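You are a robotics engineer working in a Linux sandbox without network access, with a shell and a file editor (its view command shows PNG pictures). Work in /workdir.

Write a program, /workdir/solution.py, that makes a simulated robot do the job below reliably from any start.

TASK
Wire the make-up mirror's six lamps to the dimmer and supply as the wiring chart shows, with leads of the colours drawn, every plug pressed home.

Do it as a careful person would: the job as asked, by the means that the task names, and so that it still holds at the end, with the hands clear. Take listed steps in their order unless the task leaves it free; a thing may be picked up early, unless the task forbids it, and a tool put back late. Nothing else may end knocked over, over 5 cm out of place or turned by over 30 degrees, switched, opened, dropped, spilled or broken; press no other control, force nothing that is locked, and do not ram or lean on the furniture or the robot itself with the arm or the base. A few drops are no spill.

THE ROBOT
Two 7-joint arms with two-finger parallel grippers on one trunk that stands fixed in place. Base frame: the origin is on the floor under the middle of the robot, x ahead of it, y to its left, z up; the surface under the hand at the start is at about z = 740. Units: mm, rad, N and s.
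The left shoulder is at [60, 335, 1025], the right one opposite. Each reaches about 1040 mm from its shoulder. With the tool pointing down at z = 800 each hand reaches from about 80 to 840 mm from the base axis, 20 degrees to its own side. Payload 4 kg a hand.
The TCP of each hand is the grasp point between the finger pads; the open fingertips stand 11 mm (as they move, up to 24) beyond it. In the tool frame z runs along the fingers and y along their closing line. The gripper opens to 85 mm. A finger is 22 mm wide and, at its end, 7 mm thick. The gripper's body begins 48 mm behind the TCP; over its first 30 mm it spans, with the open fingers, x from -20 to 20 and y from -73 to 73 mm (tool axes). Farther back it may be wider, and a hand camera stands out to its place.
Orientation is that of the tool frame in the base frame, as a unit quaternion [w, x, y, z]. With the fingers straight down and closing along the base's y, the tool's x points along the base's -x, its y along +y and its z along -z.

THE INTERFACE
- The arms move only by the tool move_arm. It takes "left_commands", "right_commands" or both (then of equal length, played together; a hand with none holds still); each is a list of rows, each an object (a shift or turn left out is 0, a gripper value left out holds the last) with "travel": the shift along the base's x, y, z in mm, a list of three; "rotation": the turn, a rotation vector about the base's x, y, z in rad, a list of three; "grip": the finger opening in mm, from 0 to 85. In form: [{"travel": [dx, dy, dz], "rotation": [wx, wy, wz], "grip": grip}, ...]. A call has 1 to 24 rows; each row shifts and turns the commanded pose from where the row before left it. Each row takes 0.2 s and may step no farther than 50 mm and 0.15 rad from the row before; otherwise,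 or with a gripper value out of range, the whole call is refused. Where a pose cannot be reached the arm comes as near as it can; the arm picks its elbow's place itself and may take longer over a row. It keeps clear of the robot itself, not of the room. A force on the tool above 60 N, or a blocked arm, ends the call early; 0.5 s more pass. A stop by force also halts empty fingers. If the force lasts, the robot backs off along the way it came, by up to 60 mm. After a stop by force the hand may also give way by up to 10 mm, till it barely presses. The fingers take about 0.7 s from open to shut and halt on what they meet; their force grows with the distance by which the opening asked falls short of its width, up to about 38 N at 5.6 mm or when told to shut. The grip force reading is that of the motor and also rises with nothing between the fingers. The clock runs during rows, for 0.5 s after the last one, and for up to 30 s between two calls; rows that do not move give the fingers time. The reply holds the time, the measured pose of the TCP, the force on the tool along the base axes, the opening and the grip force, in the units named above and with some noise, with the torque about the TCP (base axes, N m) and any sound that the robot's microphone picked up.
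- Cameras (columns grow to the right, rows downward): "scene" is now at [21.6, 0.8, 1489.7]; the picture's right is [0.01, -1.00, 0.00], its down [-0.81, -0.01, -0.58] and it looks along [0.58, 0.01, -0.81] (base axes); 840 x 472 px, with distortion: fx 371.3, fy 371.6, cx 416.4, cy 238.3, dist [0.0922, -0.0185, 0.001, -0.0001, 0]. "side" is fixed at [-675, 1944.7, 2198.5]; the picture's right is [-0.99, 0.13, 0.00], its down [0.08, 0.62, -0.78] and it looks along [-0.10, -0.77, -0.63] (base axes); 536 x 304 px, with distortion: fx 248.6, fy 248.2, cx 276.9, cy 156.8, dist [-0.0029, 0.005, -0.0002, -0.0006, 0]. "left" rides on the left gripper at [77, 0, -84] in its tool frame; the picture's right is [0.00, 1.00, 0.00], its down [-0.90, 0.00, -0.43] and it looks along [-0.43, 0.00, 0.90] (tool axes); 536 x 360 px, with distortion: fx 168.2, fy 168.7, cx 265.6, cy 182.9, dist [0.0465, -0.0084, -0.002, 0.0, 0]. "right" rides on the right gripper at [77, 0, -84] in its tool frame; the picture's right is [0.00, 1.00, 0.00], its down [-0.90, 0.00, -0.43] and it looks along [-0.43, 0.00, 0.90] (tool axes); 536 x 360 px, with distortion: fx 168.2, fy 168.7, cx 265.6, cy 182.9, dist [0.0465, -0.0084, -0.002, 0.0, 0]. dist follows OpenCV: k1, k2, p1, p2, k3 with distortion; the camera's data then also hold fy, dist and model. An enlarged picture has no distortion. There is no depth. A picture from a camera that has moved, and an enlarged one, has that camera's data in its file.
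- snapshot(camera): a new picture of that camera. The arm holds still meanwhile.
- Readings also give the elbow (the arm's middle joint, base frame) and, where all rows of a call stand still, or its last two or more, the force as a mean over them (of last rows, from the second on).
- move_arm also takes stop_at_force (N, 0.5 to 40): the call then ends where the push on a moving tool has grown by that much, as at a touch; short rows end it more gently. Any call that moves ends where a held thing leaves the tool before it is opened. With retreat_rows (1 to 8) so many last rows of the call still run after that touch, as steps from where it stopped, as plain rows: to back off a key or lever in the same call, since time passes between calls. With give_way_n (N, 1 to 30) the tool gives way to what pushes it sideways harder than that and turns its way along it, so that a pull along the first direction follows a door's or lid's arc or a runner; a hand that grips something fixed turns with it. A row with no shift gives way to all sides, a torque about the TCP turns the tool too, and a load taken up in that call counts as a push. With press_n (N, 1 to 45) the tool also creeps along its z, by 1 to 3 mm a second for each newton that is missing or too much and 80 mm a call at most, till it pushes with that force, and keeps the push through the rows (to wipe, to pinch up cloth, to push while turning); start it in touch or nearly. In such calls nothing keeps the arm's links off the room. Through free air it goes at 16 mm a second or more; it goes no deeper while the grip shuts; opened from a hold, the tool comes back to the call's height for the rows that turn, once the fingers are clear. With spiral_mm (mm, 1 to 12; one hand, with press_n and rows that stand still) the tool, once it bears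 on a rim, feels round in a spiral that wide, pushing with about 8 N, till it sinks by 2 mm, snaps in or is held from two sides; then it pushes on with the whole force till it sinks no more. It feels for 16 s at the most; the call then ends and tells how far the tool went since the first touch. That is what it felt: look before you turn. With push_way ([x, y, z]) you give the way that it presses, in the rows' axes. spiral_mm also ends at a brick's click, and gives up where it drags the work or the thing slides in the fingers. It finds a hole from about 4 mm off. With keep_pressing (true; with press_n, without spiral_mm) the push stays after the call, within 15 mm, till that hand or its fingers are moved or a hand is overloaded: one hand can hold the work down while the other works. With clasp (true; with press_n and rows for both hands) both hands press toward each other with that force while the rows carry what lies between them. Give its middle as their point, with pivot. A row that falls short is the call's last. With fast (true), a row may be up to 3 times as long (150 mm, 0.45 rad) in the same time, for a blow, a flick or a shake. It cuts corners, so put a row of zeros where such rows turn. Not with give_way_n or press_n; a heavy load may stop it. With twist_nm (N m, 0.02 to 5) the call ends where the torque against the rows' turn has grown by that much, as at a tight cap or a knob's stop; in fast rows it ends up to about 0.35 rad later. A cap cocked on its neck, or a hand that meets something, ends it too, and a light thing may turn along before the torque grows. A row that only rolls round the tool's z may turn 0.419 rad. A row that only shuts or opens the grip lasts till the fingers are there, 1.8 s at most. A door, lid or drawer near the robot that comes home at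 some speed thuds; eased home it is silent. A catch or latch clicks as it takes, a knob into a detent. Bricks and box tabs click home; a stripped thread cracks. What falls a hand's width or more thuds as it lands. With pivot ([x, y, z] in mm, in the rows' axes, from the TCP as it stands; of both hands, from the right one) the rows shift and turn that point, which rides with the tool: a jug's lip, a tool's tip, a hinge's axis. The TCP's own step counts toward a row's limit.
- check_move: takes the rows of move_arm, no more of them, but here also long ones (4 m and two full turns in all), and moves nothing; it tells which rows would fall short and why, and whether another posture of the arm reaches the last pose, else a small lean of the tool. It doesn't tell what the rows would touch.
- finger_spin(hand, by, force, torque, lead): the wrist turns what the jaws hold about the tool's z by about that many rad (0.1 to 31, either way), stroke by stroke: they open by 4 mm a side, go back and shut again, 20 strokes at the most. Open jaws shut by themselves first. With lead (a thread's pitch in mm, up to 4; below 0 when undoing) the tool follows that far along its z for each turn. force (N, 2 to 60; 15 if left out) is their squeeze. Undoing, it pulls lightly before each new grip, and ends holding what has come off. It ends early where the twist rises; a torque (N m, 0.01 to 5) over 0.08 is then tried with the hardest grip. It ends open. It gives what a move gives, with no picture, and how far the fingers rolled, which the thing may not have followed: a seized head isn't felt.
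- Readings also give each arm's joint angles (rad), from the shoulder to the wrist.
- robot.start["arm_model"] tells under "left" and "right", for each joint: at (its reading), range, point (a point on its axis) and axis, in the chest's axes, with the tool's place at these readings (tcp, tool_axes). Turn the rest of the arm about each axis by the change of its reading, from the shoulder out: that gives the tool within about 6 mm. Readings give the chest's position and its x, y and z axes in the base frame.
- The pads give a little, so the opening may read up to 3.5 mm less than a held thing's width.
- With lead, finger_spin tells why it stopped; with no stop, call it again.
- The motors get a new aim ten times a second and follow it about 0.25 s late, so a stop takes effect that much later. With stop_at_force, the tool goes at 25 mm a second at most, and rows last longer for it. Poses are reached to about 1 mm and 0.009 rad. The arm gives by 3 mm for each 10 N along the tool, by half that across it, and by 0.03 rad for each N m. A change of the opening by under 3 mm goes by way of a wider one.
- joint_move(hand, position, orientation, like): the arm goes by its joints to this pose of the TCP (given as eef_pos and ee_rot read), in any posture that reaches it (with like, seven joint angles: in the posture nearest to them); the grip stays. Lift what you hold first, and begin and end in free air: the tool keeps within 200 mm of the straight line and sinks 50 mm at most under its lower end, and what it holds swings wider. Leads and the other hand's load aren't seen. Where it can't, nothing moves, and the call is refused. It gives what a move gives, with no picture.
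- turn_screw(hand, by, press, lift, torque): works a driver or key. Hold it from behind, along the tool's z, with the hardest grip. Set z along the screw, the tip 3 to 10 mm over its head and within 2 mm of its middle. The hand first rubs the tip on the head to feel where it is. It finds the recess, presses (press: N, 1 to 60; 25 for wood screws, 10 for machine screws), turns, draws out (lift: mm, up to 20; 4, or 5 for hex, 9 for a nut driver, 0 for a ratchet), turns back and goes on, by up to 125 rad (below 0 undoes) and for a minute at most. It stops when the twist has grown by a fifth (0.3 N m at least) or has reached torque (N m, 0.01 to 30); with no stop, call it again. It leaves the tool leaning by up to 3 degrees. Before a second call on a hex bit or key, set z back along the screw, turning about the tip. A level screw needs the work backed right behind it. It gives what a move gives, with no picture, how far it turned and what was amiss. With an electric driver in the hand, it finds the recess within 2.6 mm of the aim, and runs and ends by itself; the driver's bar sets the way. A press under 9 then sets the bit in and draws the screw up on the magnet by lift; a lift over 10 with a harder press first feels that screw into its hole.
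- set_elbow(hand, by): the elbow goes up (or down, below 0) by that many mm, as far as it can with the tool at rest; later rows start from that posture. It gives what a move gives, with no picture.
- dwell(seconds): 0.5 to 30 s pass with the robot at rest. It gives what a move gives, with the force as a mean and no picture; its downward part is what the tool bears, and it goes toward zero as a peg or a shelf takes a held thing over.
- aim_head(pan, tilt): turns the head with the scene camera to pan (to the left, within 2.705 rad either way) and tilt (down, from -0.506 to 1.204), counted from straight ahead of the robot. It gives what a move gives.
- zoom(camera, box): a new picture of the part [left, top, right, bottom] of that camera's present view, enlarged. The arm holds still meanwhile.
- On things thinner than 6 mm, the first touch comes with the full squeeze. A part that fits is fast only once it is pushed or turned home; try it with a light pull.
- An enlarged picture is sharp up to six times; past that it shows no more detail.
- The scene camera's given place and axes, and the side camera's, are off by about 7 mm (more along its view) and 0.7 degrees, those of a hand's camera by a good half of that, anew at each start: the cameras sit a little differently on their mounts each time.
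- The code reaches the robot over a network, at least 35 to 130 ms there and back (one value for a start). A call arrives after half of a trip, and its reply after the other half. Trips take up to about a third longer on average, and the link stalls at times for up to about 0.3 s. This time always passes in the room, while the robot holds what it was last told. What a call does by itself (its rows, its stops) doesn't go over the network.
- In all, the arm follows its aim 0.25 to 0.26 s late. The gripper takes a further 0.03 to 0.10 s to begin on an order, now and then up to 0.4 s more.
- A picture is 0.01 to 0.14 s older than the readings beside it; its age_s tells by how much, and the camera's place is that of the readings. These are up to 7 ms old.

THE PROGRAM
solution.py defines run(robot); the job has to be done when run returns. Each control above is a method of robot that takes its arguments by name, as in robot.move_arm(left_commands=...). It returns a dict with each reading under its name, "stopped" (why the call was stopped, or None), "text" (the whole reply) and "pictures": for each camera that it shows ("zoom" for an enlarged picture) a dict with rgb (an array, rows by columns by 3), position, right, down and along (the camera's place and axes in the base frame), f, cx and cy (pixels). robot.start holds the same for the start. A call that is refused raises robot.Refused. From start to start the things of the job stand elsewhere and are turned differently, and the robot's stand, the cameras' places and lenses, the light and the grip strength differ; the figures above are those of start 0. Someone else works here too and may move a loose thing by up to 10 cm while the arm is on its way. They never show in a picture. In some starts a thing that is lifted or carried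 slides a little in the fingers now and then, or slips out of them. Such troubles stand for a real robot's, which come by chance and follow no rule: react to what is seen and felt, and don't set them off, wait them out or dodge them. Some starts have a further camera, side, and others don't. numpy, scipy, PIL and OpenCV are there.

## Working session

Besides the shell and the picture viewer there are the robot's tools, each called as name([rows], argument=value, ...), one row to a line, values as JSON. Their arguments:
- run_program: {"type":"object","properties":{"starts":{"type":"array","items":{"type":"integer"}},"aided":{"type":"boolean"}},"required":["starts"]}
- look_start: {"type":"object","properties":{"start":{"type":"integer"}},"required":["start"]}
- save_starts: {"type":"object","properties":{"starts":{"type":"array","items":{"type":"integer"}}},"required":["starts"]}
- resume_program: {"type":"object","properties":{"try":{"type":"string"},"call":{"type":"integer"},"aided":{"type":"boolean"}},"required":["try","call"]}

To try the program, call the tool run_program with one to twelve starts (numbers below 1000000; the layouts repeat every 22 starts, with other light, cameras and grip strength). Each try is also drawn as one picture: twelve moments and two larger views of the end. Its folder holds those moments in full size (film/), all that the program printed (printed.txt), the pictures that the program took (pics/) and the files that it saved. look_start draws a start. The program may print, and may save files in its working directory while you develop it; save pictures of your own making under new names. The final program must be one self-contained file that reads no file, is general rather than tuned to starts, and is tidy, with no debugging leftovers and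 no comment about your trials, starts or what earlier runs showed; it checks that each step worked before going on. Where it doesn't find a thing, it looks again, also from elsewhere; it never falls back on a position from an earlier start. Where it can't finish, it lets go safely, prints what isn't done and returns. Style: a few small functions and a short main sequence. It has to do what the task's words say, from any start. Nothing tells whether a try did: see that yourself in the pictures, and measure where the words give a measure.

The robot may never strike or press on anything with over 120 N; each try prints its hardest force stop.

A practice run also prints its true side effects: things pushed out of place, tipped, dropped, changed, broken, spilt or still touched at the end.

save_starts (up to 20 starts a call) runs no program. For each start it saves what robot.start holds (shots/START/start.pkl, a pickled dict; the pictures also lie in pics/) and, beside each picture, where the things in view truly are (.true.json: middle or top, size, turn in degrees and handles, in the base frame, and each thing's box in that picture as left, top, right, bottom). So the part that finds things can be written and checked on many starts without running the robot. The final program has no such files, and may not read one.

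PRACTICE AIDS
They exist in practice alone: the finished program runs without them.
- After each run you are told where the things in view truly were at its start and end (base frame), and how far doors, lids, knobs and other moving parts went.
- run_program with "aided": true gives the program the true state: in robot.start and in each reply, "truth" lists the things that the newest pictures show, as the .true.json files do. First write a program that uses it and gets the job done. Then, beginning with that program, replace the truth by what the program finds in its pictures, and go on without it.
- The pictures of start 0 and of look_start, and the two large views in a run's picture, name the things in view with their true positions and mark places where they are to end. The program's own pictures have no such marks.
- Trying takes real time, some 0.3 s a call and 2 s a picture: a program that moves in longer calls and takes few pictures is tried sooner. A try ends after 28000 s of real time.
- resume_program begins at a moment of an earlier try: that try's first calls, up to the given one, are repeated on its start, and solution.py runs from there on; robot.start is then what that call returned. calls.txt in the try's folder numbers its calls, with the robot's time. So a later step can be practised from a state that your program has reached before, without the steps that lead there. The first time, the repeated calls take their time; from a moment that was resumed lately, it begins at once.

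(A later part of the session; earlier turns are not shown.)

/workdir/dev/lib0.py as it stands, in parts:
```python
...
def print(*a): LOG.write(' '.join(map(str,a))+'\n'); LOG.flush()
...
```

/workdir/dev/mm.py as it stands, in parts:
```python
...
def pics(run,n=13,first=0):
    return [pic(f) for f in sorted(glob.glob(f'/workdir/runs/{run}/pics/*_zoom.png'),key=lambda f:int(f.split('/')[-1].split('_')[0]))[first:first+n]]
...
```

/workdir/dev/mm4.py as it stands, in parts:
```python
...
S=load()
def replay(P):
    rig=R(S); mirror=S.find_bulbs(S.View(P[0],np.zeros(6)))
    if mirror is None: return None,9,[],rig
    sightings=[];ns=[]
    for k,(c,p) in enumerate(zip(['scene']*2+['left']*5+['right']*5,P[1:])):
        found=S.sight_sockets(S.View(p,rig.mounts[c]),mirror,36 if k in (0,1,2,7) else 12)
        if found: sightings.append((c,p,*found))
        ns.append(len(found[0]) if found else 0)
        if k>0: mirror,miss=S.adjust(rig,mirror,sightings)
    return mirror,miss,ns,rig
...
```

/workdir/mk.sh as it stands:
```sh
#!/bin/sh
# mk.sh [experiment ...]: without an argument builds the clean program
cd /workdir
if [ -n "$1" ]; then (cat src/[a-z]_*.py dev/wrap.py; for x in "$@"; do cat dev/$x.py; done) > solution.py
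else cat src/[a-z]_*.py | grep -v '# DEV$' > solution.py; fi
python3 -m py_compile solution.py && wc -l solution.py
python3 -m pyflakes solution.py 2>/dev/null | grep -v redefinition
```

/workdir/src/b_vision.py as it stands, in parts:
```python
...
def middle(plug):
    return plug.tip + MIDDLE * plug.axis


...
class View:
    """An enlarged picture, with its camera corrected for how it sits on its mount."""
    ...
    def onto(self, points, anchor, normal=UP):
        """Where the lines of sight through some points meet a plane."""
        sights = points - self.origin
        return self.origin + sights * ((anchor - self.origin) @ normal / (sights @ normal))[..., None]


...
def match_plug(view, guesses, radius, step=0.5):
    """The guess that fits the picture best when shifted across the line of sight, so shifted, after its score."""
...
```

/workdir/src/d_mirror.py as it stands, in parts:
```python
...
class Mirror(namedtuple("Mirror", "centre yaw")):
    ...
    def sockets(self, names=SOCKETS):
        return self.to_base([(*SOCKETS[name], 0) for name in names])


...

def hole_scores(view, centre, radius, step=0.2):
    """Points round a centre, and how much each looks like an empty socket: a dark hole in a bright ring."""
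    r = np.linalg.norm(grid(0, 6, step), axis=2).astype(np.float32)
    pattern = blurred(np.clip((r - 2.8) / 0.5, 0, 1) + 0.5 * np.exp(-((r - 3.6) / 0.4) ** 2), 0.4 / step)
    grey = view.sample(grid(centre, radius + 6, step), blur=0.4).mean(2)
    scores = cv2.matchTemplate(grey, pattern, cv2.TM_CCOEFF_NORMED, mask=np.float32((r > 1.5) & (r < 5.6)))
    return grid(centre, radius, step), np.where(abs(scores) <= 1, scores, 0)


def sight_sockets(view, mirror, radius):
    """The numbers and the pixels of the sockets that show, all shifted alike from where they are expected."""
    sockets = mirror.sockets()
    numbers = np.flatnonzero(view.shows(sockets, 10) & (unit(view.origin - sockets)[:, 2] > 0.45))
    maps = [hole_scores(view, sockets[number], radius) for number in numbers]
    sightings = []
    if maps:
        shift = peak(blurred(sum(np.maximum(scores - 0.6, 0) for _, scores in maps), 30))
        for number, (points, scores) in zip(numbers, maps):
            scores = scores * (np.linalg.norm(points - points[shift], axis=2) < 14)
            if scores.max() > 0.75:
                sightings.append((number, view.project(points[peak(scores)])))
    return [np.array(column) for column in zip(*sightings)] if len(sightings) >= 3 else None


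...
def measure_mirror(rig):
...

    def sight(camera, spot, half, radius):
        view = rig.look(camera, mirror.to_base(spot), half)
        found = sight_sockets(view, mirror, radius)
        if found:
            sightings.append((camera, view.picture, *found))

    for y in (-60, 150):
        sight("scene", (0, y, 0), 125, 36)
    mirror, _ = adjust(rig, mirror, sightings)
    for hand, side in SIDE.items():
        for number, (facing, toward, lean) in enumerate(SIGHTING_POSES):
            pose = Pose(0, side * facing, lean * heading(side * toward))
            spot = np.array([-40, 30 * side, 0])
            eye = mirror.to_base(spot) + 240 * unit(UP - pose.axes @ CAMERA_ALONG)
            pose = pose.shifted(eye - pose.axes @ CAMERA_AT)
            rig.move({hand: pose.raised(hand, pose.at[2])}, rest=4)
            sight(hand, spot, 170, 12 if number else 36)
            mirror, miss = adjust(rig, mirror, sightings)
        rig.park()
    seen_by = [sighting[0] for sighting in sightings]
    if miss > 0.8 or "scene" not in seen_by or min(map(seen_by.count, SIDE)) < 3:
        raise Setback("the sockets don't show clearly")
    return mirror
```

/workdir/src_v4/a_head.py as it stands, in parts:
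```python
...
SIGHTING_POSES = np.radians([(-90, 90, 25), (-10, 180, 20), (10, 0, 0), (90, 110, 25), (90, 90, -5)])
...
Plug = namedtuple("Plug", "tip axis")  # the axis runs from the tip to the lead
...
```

```bash
cd /workdir && python3 - <<'E'
p='src/d_mirror.py'
s=open(p).read()
def sub(a,b):
    global s
    assert s.count(a)==1,a
    s=s.replace(a,b)
sub("def hole_scores(view, centre, radius, step=0.2):","def hole_scores(view, centre, radius=36, step=0.2):")
sub("def sight_sockets(view, mirror, radius):","def sight_sockets(view, mirror):")
sub("hole_scores(view, sockets[number], radius)","hole_scores(view, sockets[number])")
sub("def sight(camera, spot, half, radius):","def sight(camera, spot, half):")
sub("sight_sockets(view, mirror, radius)","sight_sockets(view, mirror)")
sub("(0, y, 0), 125, 36)","(0, y, 0), 125)")
sub("170, 12 if number else 36)","170)")
sub("for number, (facing, toward, lean) in enumerate(SIGHTING_POSES):","for facing, toward, lean in SIGHTING_POSES:")
open(p,'w').write(s)
E
./mk.sh; cd dev; sed -i 's/,mirror,36 if k in (0,1,2,7) else 12)/,mirror)/' mm3.py mm4.py; (OMP_NUM_THREADS=1 python3 mm4.py ../runs/041_start120 ../runs/040_start103 > /tmp/a.txt 2>&1 &  OMP_NUM_THREADS=1 python3 mm4.py ../runs/041_start112 ../runs/040_start102 > /tmp/b.txt 2>&1; wait); cat /tmp/a.txt /tmp/b.txt
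cat > home.py <<'E'
import sys
runs=sys.argv[1:]; sys.argv=sys.argv[:1]
from mm3 import *
np.set_printoptions(precision=2,suppress=True,linewidth=200)
for run in runs:
    run=os.path.basename(run); m,miss,ns,rig=replay(pics(run))
    calls=[l.split()[3] for l in open(f'../runs/{run}/calls.txt')]
    seq=''.join(c[0] for c in calls); k=seq.find('z'*14)
    if k<0: continue
    P=pics(run,14,seq[:k].count('z')); so=m.sockets([n for n in S.SOCKETS if n!='6 OUT']); out=[]
    for p,s in zip(P,so):
        v=S.View(p,rig.mounts['scene']); seated=S.Plug(s-S.BARREL*S.UP,S.UP); sc,pl=S.match_plug(v,[seated],4,0.25)
        out.append((sc,v.onto(S.middle(pl),s,(s-v.origin)*(1,1,0))[2]-S.middle(seated)[2]))
    out=np.array(out); print(run,'min score',out[:,0].min().round(2),out[:,0].argmin(),'proud',out[:,1].round(1),flush=True)
E
(OMP_NUM_THREADS=1 python3 home.py ../runs/040_* > /tmp/a.txt 2>&1 &  OMP_NUM_THREADS=1 python3 home.py ../runs/041_* > /tmp/b.txt 2>&1; wait); cat /tmp/a.txt /tmp/b.txt
```

```text
1043 solution.py
041_start120 [599.3  70.1 773.6] 0.11 [11, 11, 9, 6, 6, 7, 8, 9, 6, 6, 8, 6] depth [20.2 -3.9 -2.9] | 0.0 ; 0.0 ; 0.0 ; 0.0 ; 0.1 ; 0.0 ; 0.1 ; 0.0 ; 0.0 ; 0.0 ; 0.0 ; 0.0 ; 0.1 ; 0.0 ; 
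040_start103 [599.3  70.6 773.9] 0.09 [11, 11, 9, 8, 5, 6, 8, 9, 7, 7, 9, 8] depth [ 11.9   7.6 -11.7] | 0.1 ; 0.1 ; 0.0 ; 0.1 ; 0.1 ; 0.1 ; 0.1 ; 0.1 ; 0.1 ; 0.1 ; 0.0 ; 0.2 ; 0.1 ; 0.0 ; 
041_start112 [646.2 -29.7 774.7] 0.12 [10, 10, 9, 7, 6, 8, 8, 9, 7, 6, 9, 8] depth [-16.9   1.5  -0.8] | 0.1 ; 0.1 ; 0.1 ; 0.1 ; 0.0 ; 0.1 ; 0.1 ; 0.0 ; 0.0 ; 0.1 ; 0.1 ; 0.1 ; 0.0 ; 0.1 ; 
040_start102 [599.9 -80.5 773.7] 0.14 [11, 11, 9, 8, 6, 8, 8, 9, 5, 6, 9, 8] depth [ 6.9 -6.3  1.8] | 0.1 ; 0.0 ; 0.0 ; 0.1 ; 0.0 ; 0.1 ; 0.0 ; 0.0 ; 0.0 ; 0.0 ; 0.0 ; 0.1 ; 0.0 ; 0.0 ; 
040_start100 min score 0.53 6 proud [-0.2 -0.5 -0.5 -0.4 -0.9  0.   0.3 -0.7 -0.7 -0.3 -0.8 -0.5  0.5 -0.3]
040_start101 min score 0.56 12 proud [ 0.  -0.9 -0.9 -0.9 -1.9 -0.4 -0.3 -0.4 -0.3 -2.2 -0.4 -0.2 -0.6 -0.9]
040_start102 min score 0.6 6 proud [ 0.7 -0.4  0.   0.4 -0.7  0.   0.1 -0.3 -0.4 -0.3 -1.4 -1.1  0.7 -0.4]
040_start103 min score 0.51 11 proud [-0.5 -0.1 -0.1 -0.4 -0.4  0.6 -0.3 -0.7 -1.1 -1.1 -0.3  1.9 -0.1 -0.3]
040_start104 min score 0.59 12 proud [-0.4  0.4 -1.3 -1.4 -1.3  0.5 -0.6 -0.3 -0.4 -1.1 -0.4 -0.4  0.3 -0.3]
040_start105 min score 0.57 8 proud [-0.8 -0.4 -0.4 -0.8 -1.4 -0.5 -0.3 -1.  -0.4 -1.  -0.7 -0.9 -0.2  0. ]
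040_start106 min score 0.48 6 proud [-0.4 -0.4 -1.2 -0.4 -1.3 -0.7 -1.1 -0.6 -0.7 -1.4 -0.7 -0.4 -1.2 -0.2]
040_start107 min score 0.45 12 proud [-0.7 -0.4 -1.  -0.4 -0.8  0.2 -0.3 -0.7 -0.7 -0.7 -0.3 -0.3 -0.7 -0.6]
040_start108 min score 0.56 6 proud [-1.5 -1.3 -0.9  0.  -1.4  0.7 -0.7 -0.7 -1.1 -1.4 -1.1  0.   0.  -0.4]
040_start109 min score 0.58 0 proud [-0.2  0.1 -0.9  0.9 -1.1  0.4 -0.4 -1.4 -0.4 -1.1 -0.7  0.2 -0.7 -0.2]
040_start110 min score 0.62 12 proud [-0.1 -0.4 -2.2 -0.9 -0.4  0.8  0.  -0.6 -1.1 -0.7 -1.1 -1.2 -0.6 -0.5]
041_start111 min score 0.48 6 proud [ 0.2  0.6 -1.3 -0.9 -1.8 -0.1 -0.8 -0.7 -0.7 -1.5 -0.4 -0.2 -0.2 -0.8]
041_start113 min score 0.41 6 proud [-0.3 -0.9 -0.9  0.4 -1.3  0.3 -1.  -0.8 -0.7 -1.5 -0.4 -0.4  0.1 -0. ]
041_start114 min score 0.61 10 proud [-0.4 -0.4 -0.4 -0.2 -0.9  0.1 -0.4 -0.7 -0.7 -0.6 -0.7 -0.3 -0.5 -0.3]
041_start115 min score 0.54 11 proud [-0.1 -0.4 -0.4  0.  -0.8  0.  -0.6 -1.  -0.3 -0.7 -0.3 -0.1  0.3 -0.4]
041_start116 min score 0.6 6 proud [-0.2 -0.9 -0.9  0.4 -1.5  0.   0.3 -0.2 -0.7 -1.1 -1.5  0.2 -0.5  0.1]
041_start117 min score 0.58 10 proud [-0.7  0.1 -0.9 -0.5 -0.4  0.9 -0.6 -0.3 -0.4 -1.9 -0.3 -0.2  0.  -0. ]
041_start118 min score 0.33 6 proud [-0.5 -0.6 -0.6  0.  -0.8  0.7 -0.3 -1.  -0.3 -0.3 -0.7 -1.2 -3.6  0.4]
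041_start119 min score 0.56 11 proud [-0.4 -0.4 -0.4 -0.4 -1.5 -0.3  0.  -1.  -0.7 -1.3 -0.4 -0.9  0.7 -0.4]
041_start121 min score 0.56 6 proud [-0.8  0.  -1.   0.4 -1.8  1.9 -0.9 -0.7 -0.7 -1.1 -0.3 -0.9 -0.7 -0.3]
```

save_starts(starts=[200,201,202,203,204,205,206,207,208,209,210,211,212,213,214,215,216,217,218,219])

```text
shots/200: start.pkl, pics/000_scene.true.json, pics/000_right.true.json, pics/000_left.true.json, pics/000_side.true.json
shots/201: start.pkl, pics/000_scene.true.json, pics/000_right.true.json, pics/000_left.true.json, pics/000_side.true.json
shots/202: start.pkl, pics/000_scene.true.json, pics/000_right.true.json, pics/000_left.true.json, pics/000_side.true.json
shots/203: start.pkl, pics/000_scene.true.json, pics/000_right.true.json, pics/000_left.true.json, pics/000_side.true.json
shots/204: start.pkl, pics/000_scene.true.json, pics/000_right.true.json, pics/000_left.true.json, pics/000_side.true.json
shots/205: start.pkl, pics/000_scene.true.json, pics/000_right.true.json, pics/000_left.true.json, pics/000_side.true.json
shots/206: start.pkl, pics/000_scene.true.json, pics/000_right.true.json, pics/000_left.true.json, pics/000_side.true.json
shots/207: start.pkl, pics/000_scene.true.json, pics/000_right.true.json, pics/000_left.true.json, pics/000_side.true.json
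shots/208: start.pkl, pics/000_scene.true.json, pics/000_right.true.json, pics/000_left.true.json, pics/000_side.true.json
shots/209: start.pkl, pics/000_scene.true.json, pics/000_right.true.json, pics/000_left.true.json, pics/000_side.true.json
shots/210: start.pkl, pics/000_scene.true.json, pics/000_right.true.json, pics/000_left.true.json, pics/000_side.true.json
shots/211: start.pkl, pics/000_scene.true.json, pics/000_right.true.json, pics/000_left.true.json, pics/000_side.true.json
shots/212: start.pkl, pics/000_scene.true.json, pics/000_right.true.json, pics/000_left.true.json, pics/000_side.true.json
shots/213: start.pkl, pics/000_scene.true.json, pics/000_right.true.json, pics/000_left.true.json, pics/000_side.true.json
shots/214: start.pkl, pics/000_scene.true.json, pics/000_right.true.json, pics/000_left.true.json, pics/000_side.true.json
shots/215: start.pkl, pics/000_scene.true.json, pics/000_right.true.json, pics/000_left.true.json, pics/000_side.true.json
shots/216: start.pkl, pics/000_scene.true.json, pics/000_right.true.json, pics/000_left.true.json, pics/000_side.true.json
shots/217: start.pkl, pics/000_scene.true.json, pics/000_right.true.json, pics/000_left.true.json, pics/000_side.true.json
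shots/218: start.pkl, pics/000_scene.true.json, pics/000_right.true.json, pics/000_left.true.json, pics/000_side.true.json
shots/219: start.pkl, pics/000_scene.true.json, pics/000_right.true.json, pics/000_left.true.json, pics/000_side.true.json
```

```bash
cd /workdir; ls shots | tr '\n' ' '; ls shots/200 shots/200/pics; head -c 600 shots/200/pics/*scene.true.json
```

```text
0 1 10 11 12 13 14 15 16 17 18 19 2 20 200 201 202 203 204 205 206 207 208 209 21 210 211 212 213 214 215 216 217 218 219 3 4 5 6 7 8 9 shots/200:
pics
start.pkl

shots/200/pics:
000_left.json
000_left.png
000_left.true.json
000_right.json
000_right.png
000_right.true.json
000_scene.json
000_scene.png
000_scene.true.json
000_side.json
000_side.png
000_side.true.json
{"time_s": 0.0, "things": [{"name": "red link lead", "centre": [784.0, 400.0, 743.0], "corners": [[744.0, 360.0, 745.0], [784.0, 343.0, 745.0], [812.0, 432.0, 742.0], [782.0, 440.0, 742.0]], "top_z": 745.0, "box": [281, 152, 311, 172]}, {"name": "red barrel plug", "centre": [736.0, 341.0, 745.0], "size": [11.0, 11.0, 42.0], "yaw": -28.0, "tilt": 90, "foot_top_z": [740.0, 751.0], "box": [300, 171, 315, 177]}, {"name": "red barrel plug", "centre": [777.0, 324.0, 745.0], "size": [11.0, 11.0, 42.0], "yaw": 166.0, "tilt": 90, "foot_top_z": [740.0, 751.0], "box": [311, 160, 324, 167]}, {"name": "blu
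```

save_starts(starts=[220,221,222,223,224,225,226,227,228,229,230,231,232,233,234,235,236,237,238,239])

```text
shots/220: start.pkl, pics/000_scene.true.json, pics/000_right.true.json, pics/000_left.true.json, pics/000_side.true.json
shots/221: start.pkl, pics/000_scene.true.json, pics/000_right.true.json, pics/000_left.true.json, pics/000_side.true.json
shots/222: start.pkl, pics/000_scene.true.json, pics/000_right.true.json, pics/000_left.true.json, pics/000_side.true.json
shots/223: start.pkl, pics/000_scene.true.json, pics/000_right.true.json, pics/000_left.true.json, pics/000_side.true.json
shots/224: start.pkl, pics/000_scene.true.json, pics/000_right.true.json, pics/000_left.true.json, pics/000_side.true.json
shots/225: start.pkl, pics/000_scene.true.json, pics/000_right.true.json, pics/000_left.true.json, pics/000_side.true.json
shots/226: start.pkl, pics/000_scene.true.json, pics/000_right.true.json, pics/000_left.true.json, pics/000_side.true.json
shots/227: start.pkl, pics/000_scene.true.json, pics/000_right.true.json, pics/000_left.true.json, pics/000_side.true.json
shots/228: start.pkl, pics/000_scene.true.json, pics/000_right.true.json, pics/000_left.true.json, pics/000_side.true.json
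shots/229: start.pkl, pics/000_scene.true.json, pics/000_right.true.json, pics/000_left.true.json, pics/000_side.true.json
shots/230: start.pkl, pics/000_scene.true.json, pics/000_right.true.json, pics/000_left.true.json, pics/000_side.true.json
shots/231: start.pkl, pics/000_scene.true.json, pics/000_right.true.json, pics/000_left.true.json, pics/000_side.true.json
shots/232: start.pkl, pics/000_scene.true.json, pics/000_right.true.json, pics/000_left.true.json, pics/000_side.true.json
shots/233: start.pkl, pics/000_scene.true.json, pics/000_right.true.json, pics/000_left.true.json, pics/000_side.true.json
shots/234: start.pkl, pics/000_scene.true.json, pics/000_right.true.json, pics/000_left.true.json, pics/000_side.true.json
shots/235: start.pkl, pics/000_scene.true.json, pics/000_right.true.json, pics/000_left.true.json, pics/000_side.true.json
shots/236: start.pkl, pics/000_scene.true.json, pics/000_right.true.json, pics/000_left.true.json, pics/000_side.true.json
shots/237: start.pkl, pics/000_scene.true.json, pics/000_right.true.json, pics/000_left.true.json, pics/000_side.true.json
shots/238: start.pkl, pics/000_scene.true.json, pics/000_right.true.json, pics/000_left.true.json, pics/000_side.true.json
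shots/239: start.pkl, pics/000_scene.true.json, pics/000_right.true.json, pics/000_left.true.json, pics/000_side.true.json
```

save_starts(starts=[240,241,242,243,244,245,246,247,248,249,250,251,252,253,254,255,256,257,258,259])

```text
shots/240: start.pkl, pics/000_scene.true.json, pics/000_right.true.json, pics/000_left.true.json, pics/000_side.true.json
shots/241: start.pkl, pics/000_scene.true.json, pics/000_right.true.json, pics/000_left.true.json, pics/000_side.true.json
shots/242: start.pkl, pics/000_scene.true.json, pics/000_right.true.json, pics/000_left.true.json, pics/000_side.true.json
shots/243: start.pkl, pics/000_scene.true.json, pics/000_right.true.json, pics/000_left.true.json, pics/000_side.true.json
shots/244: start.pkl, pics/000_scene.true.json, pics/000_right.true.json, pics/000_left.true.json, pics/000_side.true.json
shots/245: start.pkl, pics/000_scene.true.json, pics/000_right.true.json, pics/000_left.true.json, pics/000_side.true.json
shots/246: start.pkl, pics/000_scene.true.json, pics/000_right.true.json, pics/000_left.true.json, pics/000_side.true.json
shots/247: start.pkl, pics/000_scene.true.json, pics/000_right.true.json, pics/000_left.true.json, pics/000_side.true.json
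shots/248: start.pkl, pics/000_scene.true.json, pics/000_right.true.json, pics/000_left.true.json, pics/000_side.true.json
shots/249: start.pkl, pics/000_scene.true.json, pics/000_right.true.json, pics/000_left.true.json, pics/000_side.true.json
shots/250: start.pkl, pics/000_scene.true.json, pics/000_right.true.json, pics/000_left.true.json, pics/000_side.true.json
shots/251: start.pkl, pics/000_scene.true.json, pics/000_right.true.json, pics/000_left.true.json, pics/000_side.true.json
shots/252: start.pkl, pics/000_scene.true.json, pics/000_right.true.json, pics/000_left.true.json, pics/000_side.true.json
shots/253: start.pkl, pics/000_scene.true.json, pics/000_right.true.json, pics/000_left.true.json, pics/000_side.true.json
shots/254: start.pkl, pics/000_scene.true.json, pics/000_right.true.json, pics/000_left.true.json, pics/000_side.true.json
shots/255: start.pkl, pics/000_scene.true.json, pics/000_right.true.json, pics/000_left.true.json, pics/000_side.true.json
shots/256: start.pkl, pics/000_scene.true.json, pics/000_right.true.json, pics/000_left.true.json, pics/000_side.true.json
shots/257: start.pkl, pics/000_scene.true.json, pics/000_right.true.json, pics/000_left.true.json, pics/000_side.true.json
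shots/258: start.pkl, pics/000_scene.true.json, pics/000_right.true.json, pics/000_left.true.json, pics/000_side.true.json
shots/259: start.pkl, pics/000_scene.true.json, pics/000_right.true.json, pics/000_left.true.json, pics/000_side.true.json
```

save_starts(starts=[260,261,262,263,264,265,266,267,268,269,270,271,272,273,274,275,276,277,278,279])

```text
shots/260: start.pkl, pics/000_scene.true.json, pics/000_right.true.json, pics/000_left.true.json, pics/000_side.true.json
shots/261: start.pkl, pics/000_scene.true.json, pics/000_right.true.json, pics/000_left.true.json, pics/000_side.true.json
shots/262: start.pkl, pics/000_scene.true.json, pics/000_right.true.json, pics/000_left.true.json, pics/000_side.true.json
shots/263: start.pkl, pics/000_scene.true.json, pics/000_right.true.json, pics/000_left.true.json, pics/000_side.true.json
shots/264: start.pkl, pics/000_scene.true.json, pics/000_right.true.json, pics/000_left.true.json, pics/000_side.true.json
shots/265: start.pkl, pics/000_scene.true.json, pics/000_right.true.json, pics/000_left.true.json, pics/000_side.true.json
shots/266: start.pkl, pics/000_scene.true.json, pics/000_right.true.json, pics/000_left.true.json, pics/000_side.true.json
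shots/267: start.pkl, pics/000_scene.true.json, pics/000_right.true.json, pics/000_left.true.json, pics/000_side.true.json
shots/268: start.pkl, pics/000_scene.true.json, pics/000_right.true.json, pics/000_left.true.json, pics/000_side.true.json
shots/269: start.pkl, pics/000_scene.true.json, pics/000_right.true.json, pics/000_left.true.json, pics/000_side.true.json
shots/270: start.pkl, pics/000_scene.true.json, pics/000_right.true.json, pics/000_left.true.json, pics/000_side.true.json
shots/271: start.pkl, pics/000_scene.true.json, pics/000_right.true.json, pics/000_left.true.json, pics/000_side.true.json
shots/272: start.pkl, pics/000_scene.true.json, pics/000_right.true.json, pics/000_left.true.json, pics/000_side.true.json
shots/273: start.pkl, pics/000_scene.true.json, pics/000_right.true.json, pics/000_left.true.json, pics/000_side.true.json
shots/274: start.pkl, pics/000_scene.true.json, pics/000_right.true.json, pics/000_left.true.json, pics/000_side.true.json
shots/275: start.pkl, pics/000_scene.true.json, pics/000_right.true.json, pics/000_left.true.json, pics/000_side.true.json
shots/276: start.pkl, pics/000_scene.true.json, pics/000_right.true.json, pics/000_left.true.json, pics/000_side.true.json
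shots/277: start.pkl, pics/000_scene.true.json, pics/000_right.true.json, pics/000_left.true.json, pics/000_side.true.json
shots/278: start.pkl, pics/000_scene.true.json, pics/000_right.true.json, pics/000_left.true.json, pics/000_side.true.json
shots/279: start.pkl, pics/000_scene.true.json, pics/000_right.true.json, pics/000_left.true.json, pics/000_side.true.json
```

save_starts(starts=[280,281,282,283,284,285,286,287,288,289,290,291,292,293,294,295,296,297,298,299])

```text
shots/280: start.pkl, pics/000_scene.true.json, pics/000_right.true.json, pics/000_left.true.json, pics/000_side.true.json
shots/281: start.pkl, pics/000_scene.true.json, pics/000_right.true.json, pics/000_left.true.json, pics/000_side.true.json
shots/282: start.pkl, pics/000_scene.true.json, pics/000_right.true.json, pics/000_left.true.json, pics/000_side.true.json
shots/283: start.pkl, pics/000_scene.true.json, pics/000_right.true.json, pics/000_left.true.json, pics/000_side.true.json
shots/284: start.pkl, pics/000_scene.true.json, pics/000_right.true.json, pics/000_left.true.json, pics/000_side.true.json
shots/285: start.pkl, pics/000_scene.true.json, pics/000_right.true.json, pics/000_left.true.json, pics/000_side.true.json
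shots/286: start.pkl, pics/000_scene.true.json, pics/000_right.true.json, pics/000_left.true.json, pics/000_side.true.json
shots/287: start.pkl, pics/000_scene.true.json, pics/000_right.true.json, pics/000_left.true.json, pics/000_side.true.json
shots/288: start.pkl, pics/000_scene.true.json, pics/000_right.true.json, pics/000_left.true.json, pics/000_side.true.json
shots/289: start.pkl, pics/000_scene.true.json, pics/000_right.true.json, pics/000_left.true.json, pics/000_side.true.json
shots/290: start.pkl, pics/000_scene.true.json, pics/000_right.true.json, pics/000_left.true.json, pics/000_side.true.json
shots/291: start.pkl, pics/000_scene.true.json, pics/000_right.true.json, pics/000_left.true.json, pics/000_side.true.json
shots/292: start.pkl, pics/000_scene.true.json, pics/000_right.true.json, pics/000_left.true.json, pics/000_side.true.json
shots/293: start.pkl, pics/000_scene.true.json, pics/000_right.true.json, pics/000_left.true.json, pics/000_side.true.json
shots/294: start.pkl, pics/000_scene.true.json, pics/000_right.true.json, pics/000_left.true.json, pics/000_side.true.json
shots/295: start.pkl, pics/000_scene.true.json, pics/000_right.true.json, pics/000_left.true.json, pics/000_side.true.json
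shots/296: start.pkl, pics/000_scene.true.json, pics/000_right.true.json, pics/000_left.true.json, pics/000_side.true.json
shots/297: start.pkl, pics/000_scene.true.json, pics/000_right.true.json, pics/000_left.true.json, pics/000_side.true.json
shots/298: start.pkl, pics/000_scene.true.json, pics/000_right.true.json, pics/000_left.true.json, pics/000_side.true.json
shots/299: start.pkl, pics/000_scene.true.json, pics/000_right.true.json, pics/000_left.true.json, pics/000_side.true.json
```

```bash
cd /workdir; cat > dev/camq.py <<'E'
import glob,cv2,numpy as np
from PIL import Image
rows=[]
dirs=[(int(d.split('/')[1]),d) for d in glob.glob('shots/*')]+[(int(d.split('start')[1]),d) for d in glob.glob('runs/04[01]_*')]
for s,d in dirs:
    for c in ('scene','left','right'):
        im=np.array(Image.open(f'{d}/pics/000_{c}.png').convert('RGB')).astype('f'); g=im.mean(2)
        def grad(x): return np.hypot(*np.gradient(x))
        g1,g2=grad(cv2.GaussianBlur(g,(0,0),0.4)),grad(cv2.GaussianBlur(g,(0,0),2))
        sharp=np.percentile(g1,99.5)/np.percentile(g2,99.5)
        t=np.log(cv2.GaussianBlur(im,(0,0),2)+20); wood=(t[...,0]-t[...,2]>0.2)&(t[...,0]-t[...,2]<0.9)&(g>50)
        noise=np.median(abs(g-cv2.medianBlur(g,3).astype('f')+0*g)) if 0 else np.median(abs(g-cv2.GaussianBlur(g,(0,0),1)))
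        rows.append((s,c,sharp,noise,np.median(g[wood]),np.median((t[...,2]-t[...,0])[wood]),np.median((t[...,0]-t[...,1])[wood])))
for k,name in zip(range(2,7),('sharp','noise','bright','bluer','redder')):
    for kind in (('scene',),('left','right')):
        r=sorted([x for x in rows if x[1] in kind],key=lambda x:x[k])
        f=lambda x:f"{x[0]}{x[1][0]}:{x[k]:.2f}"
        print(name,*map(f,r[:5]),'..',f"{r[len(r)//2][k]:.2f}",'..',*map(f,r[-5:]))
E
python3 dev/camq.py
```

```text
sharp 207s:2.31 101s:2.41 4s:2.43 201s:2.47 232s:2.47 .. 2.89 .. 236s:3.36 260s:3.37 10s:3.37 249s:3.37 109s:3.40
sharp 235l:1.70 114r:1.70 231r:1.74 218r:1.76 232r:1.77 .. 2.31 .. 288l:2.97 289l:2.98 6l:2.99 288r:2.99 206l:3.11
noise 245s:0.52 118s:0.53 100s:0.53 225s:0.53 230s:0.53 .. 0.57 .. 270s:0.63 264s:0.63 254s:0.64 9s:0.76 217s:0.84
noise 259r:0.50 15r:0.51 203r:0.51 289r:0.51 118r:0.51 .. 0.58 .. 107l:0.74 230l:0.74 260l:0.75 252l:0.76 228l:0.76
bright 111s:80.00 201s:83.67 266s:84.00 243s:86.67 252s:91.67 .. 121.67 .. 292s:143.33 9s:143.67 254s:143.67 232s:144.00 217s:180.00
bright 248r:95.33 265l:99.33 275r:99.33 281l:100.00 220l:101.00 .. 125.33 .. 108r:151.33 12r:152.33 260l:152.33 252l:155.00 107l:160.33
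bluer 251s:-0.43 259s:-0.43 120s:-0.42 244s:-0.42 228s:-0.42 .. -0.39 .. 293s:-0.30 266s:-0.29 111s:-0.29 252s:-0.28 201s:-0.27
bluer 256r:-0.53 243l:-0.53 113l:-0.50 251l:-0.49 248r:-0.48 .. -0.40 .. 250r:-0.31 15r:-0.31 212r:-0.30 208l:-0.29 264r:-0.28
redder 208s:-0.06 0s:0.10 295s:0.11 103s:0.12 217s:0.13 .. 0.16 .. 114s:0.19 259s:0.19 266s:0.19 278s:0.19 221s:0.20
redder 208l:0.10 205l:0.11 237r:0.11 250r:0.11 15r:0.11 .. 0.17 .. 113l:0.22 112l:0.22 248r:0.22 243l:0.24 256r:0.25
```

```bash
cd /workdir; cp solution.py clean_v5.py; ./mk.sh x2; cat dev/x2.py | head -60; cat ev.sh
```

```text
1157 solution.py
_run, _measure, _lying, _home = run, measure_mirror, lying_plug, looks_home
def lying_plug(view, centre, radius):
    r = _lying(view, centre, radius)
    if view.origin[2] < 960: keep("close", [view], r[0], r[1])
    return r
def measure_mirror(rig):
    mirror = _measure(rig)
    pickle.dump((tuple(mirror), rig.mounts), open("cal.pkl", "wb"))
    log("MIRROR", mirror.centre, mirror.yaw*100, *[(v*np.repeat((1,100),3)) for v in rig.mounts.values()])
    global MIRROR; MIRROR = mirror
    return mirror
def run(robot):
    try: _run(Spy(robot))
    except Exception:
        log(traceback.format_exc()); print("crash"); return
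    keep("end", [RIG.look("scene", MIRROR.to_base((0,40,30)), 170)], MIRROR)
#!/bin/sh
# ev.sh RUN: notable events of every try of a run
for d in /workdir/runs/$1_*; do echo "== $(basename $d)"; python3 - $d <<'P'
import sys,re,numpy as np
ih=[];hs=[]
for l in open(sys.argv[1]+'/log.txt'):
    l=l.rstrip()
    if 'INHAND' in l:
        e=np.array(re.search(r'\[(.*)\]',l).group(1).split(),float); ih.append(e)
        if np.linalg.norm(e[:3])<3.3 and abs(e[3])<4: continue
    elif l.startswith('   hanging'):
        hs.append([float(x) for x in l.split()[-4:-2]]+[float(l.split()[-1])])
        if min(hs[-1][:2])>.5 and hs[-1][2]<2: continue
    elif l.startswith('LEAD'): print(' L',re.search("left='(.*?)'",l).group(1),end=';'); continue
    elif l.startswith('  #'):
        m=re.search(r"heard: (?!snap')[^']*|REFUSED.*|short[^']*|force[^']*stop[^']*|left the tool|blocked|the \w* \w* leant[^N]*N|leant[^N]*N",l)
        if not m: continue
        l=l[:26]+m.group(0)
    elif re.match(r'   (step (pick|bring|take_h|let|plug|press_h|meas)|lying|watch|choose|pressed.*True|side|home 0.[4-9]. (-|0))|MIRROR',l): continue
    print('\n  ',l[:170],end='')
print('\n  inhand sd',np.round(np.std(ih,0),1) if ih else '', 'mean',np.round(np.mean(ih,0),1) if ih else '','looks',len(hs))
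P
done
```

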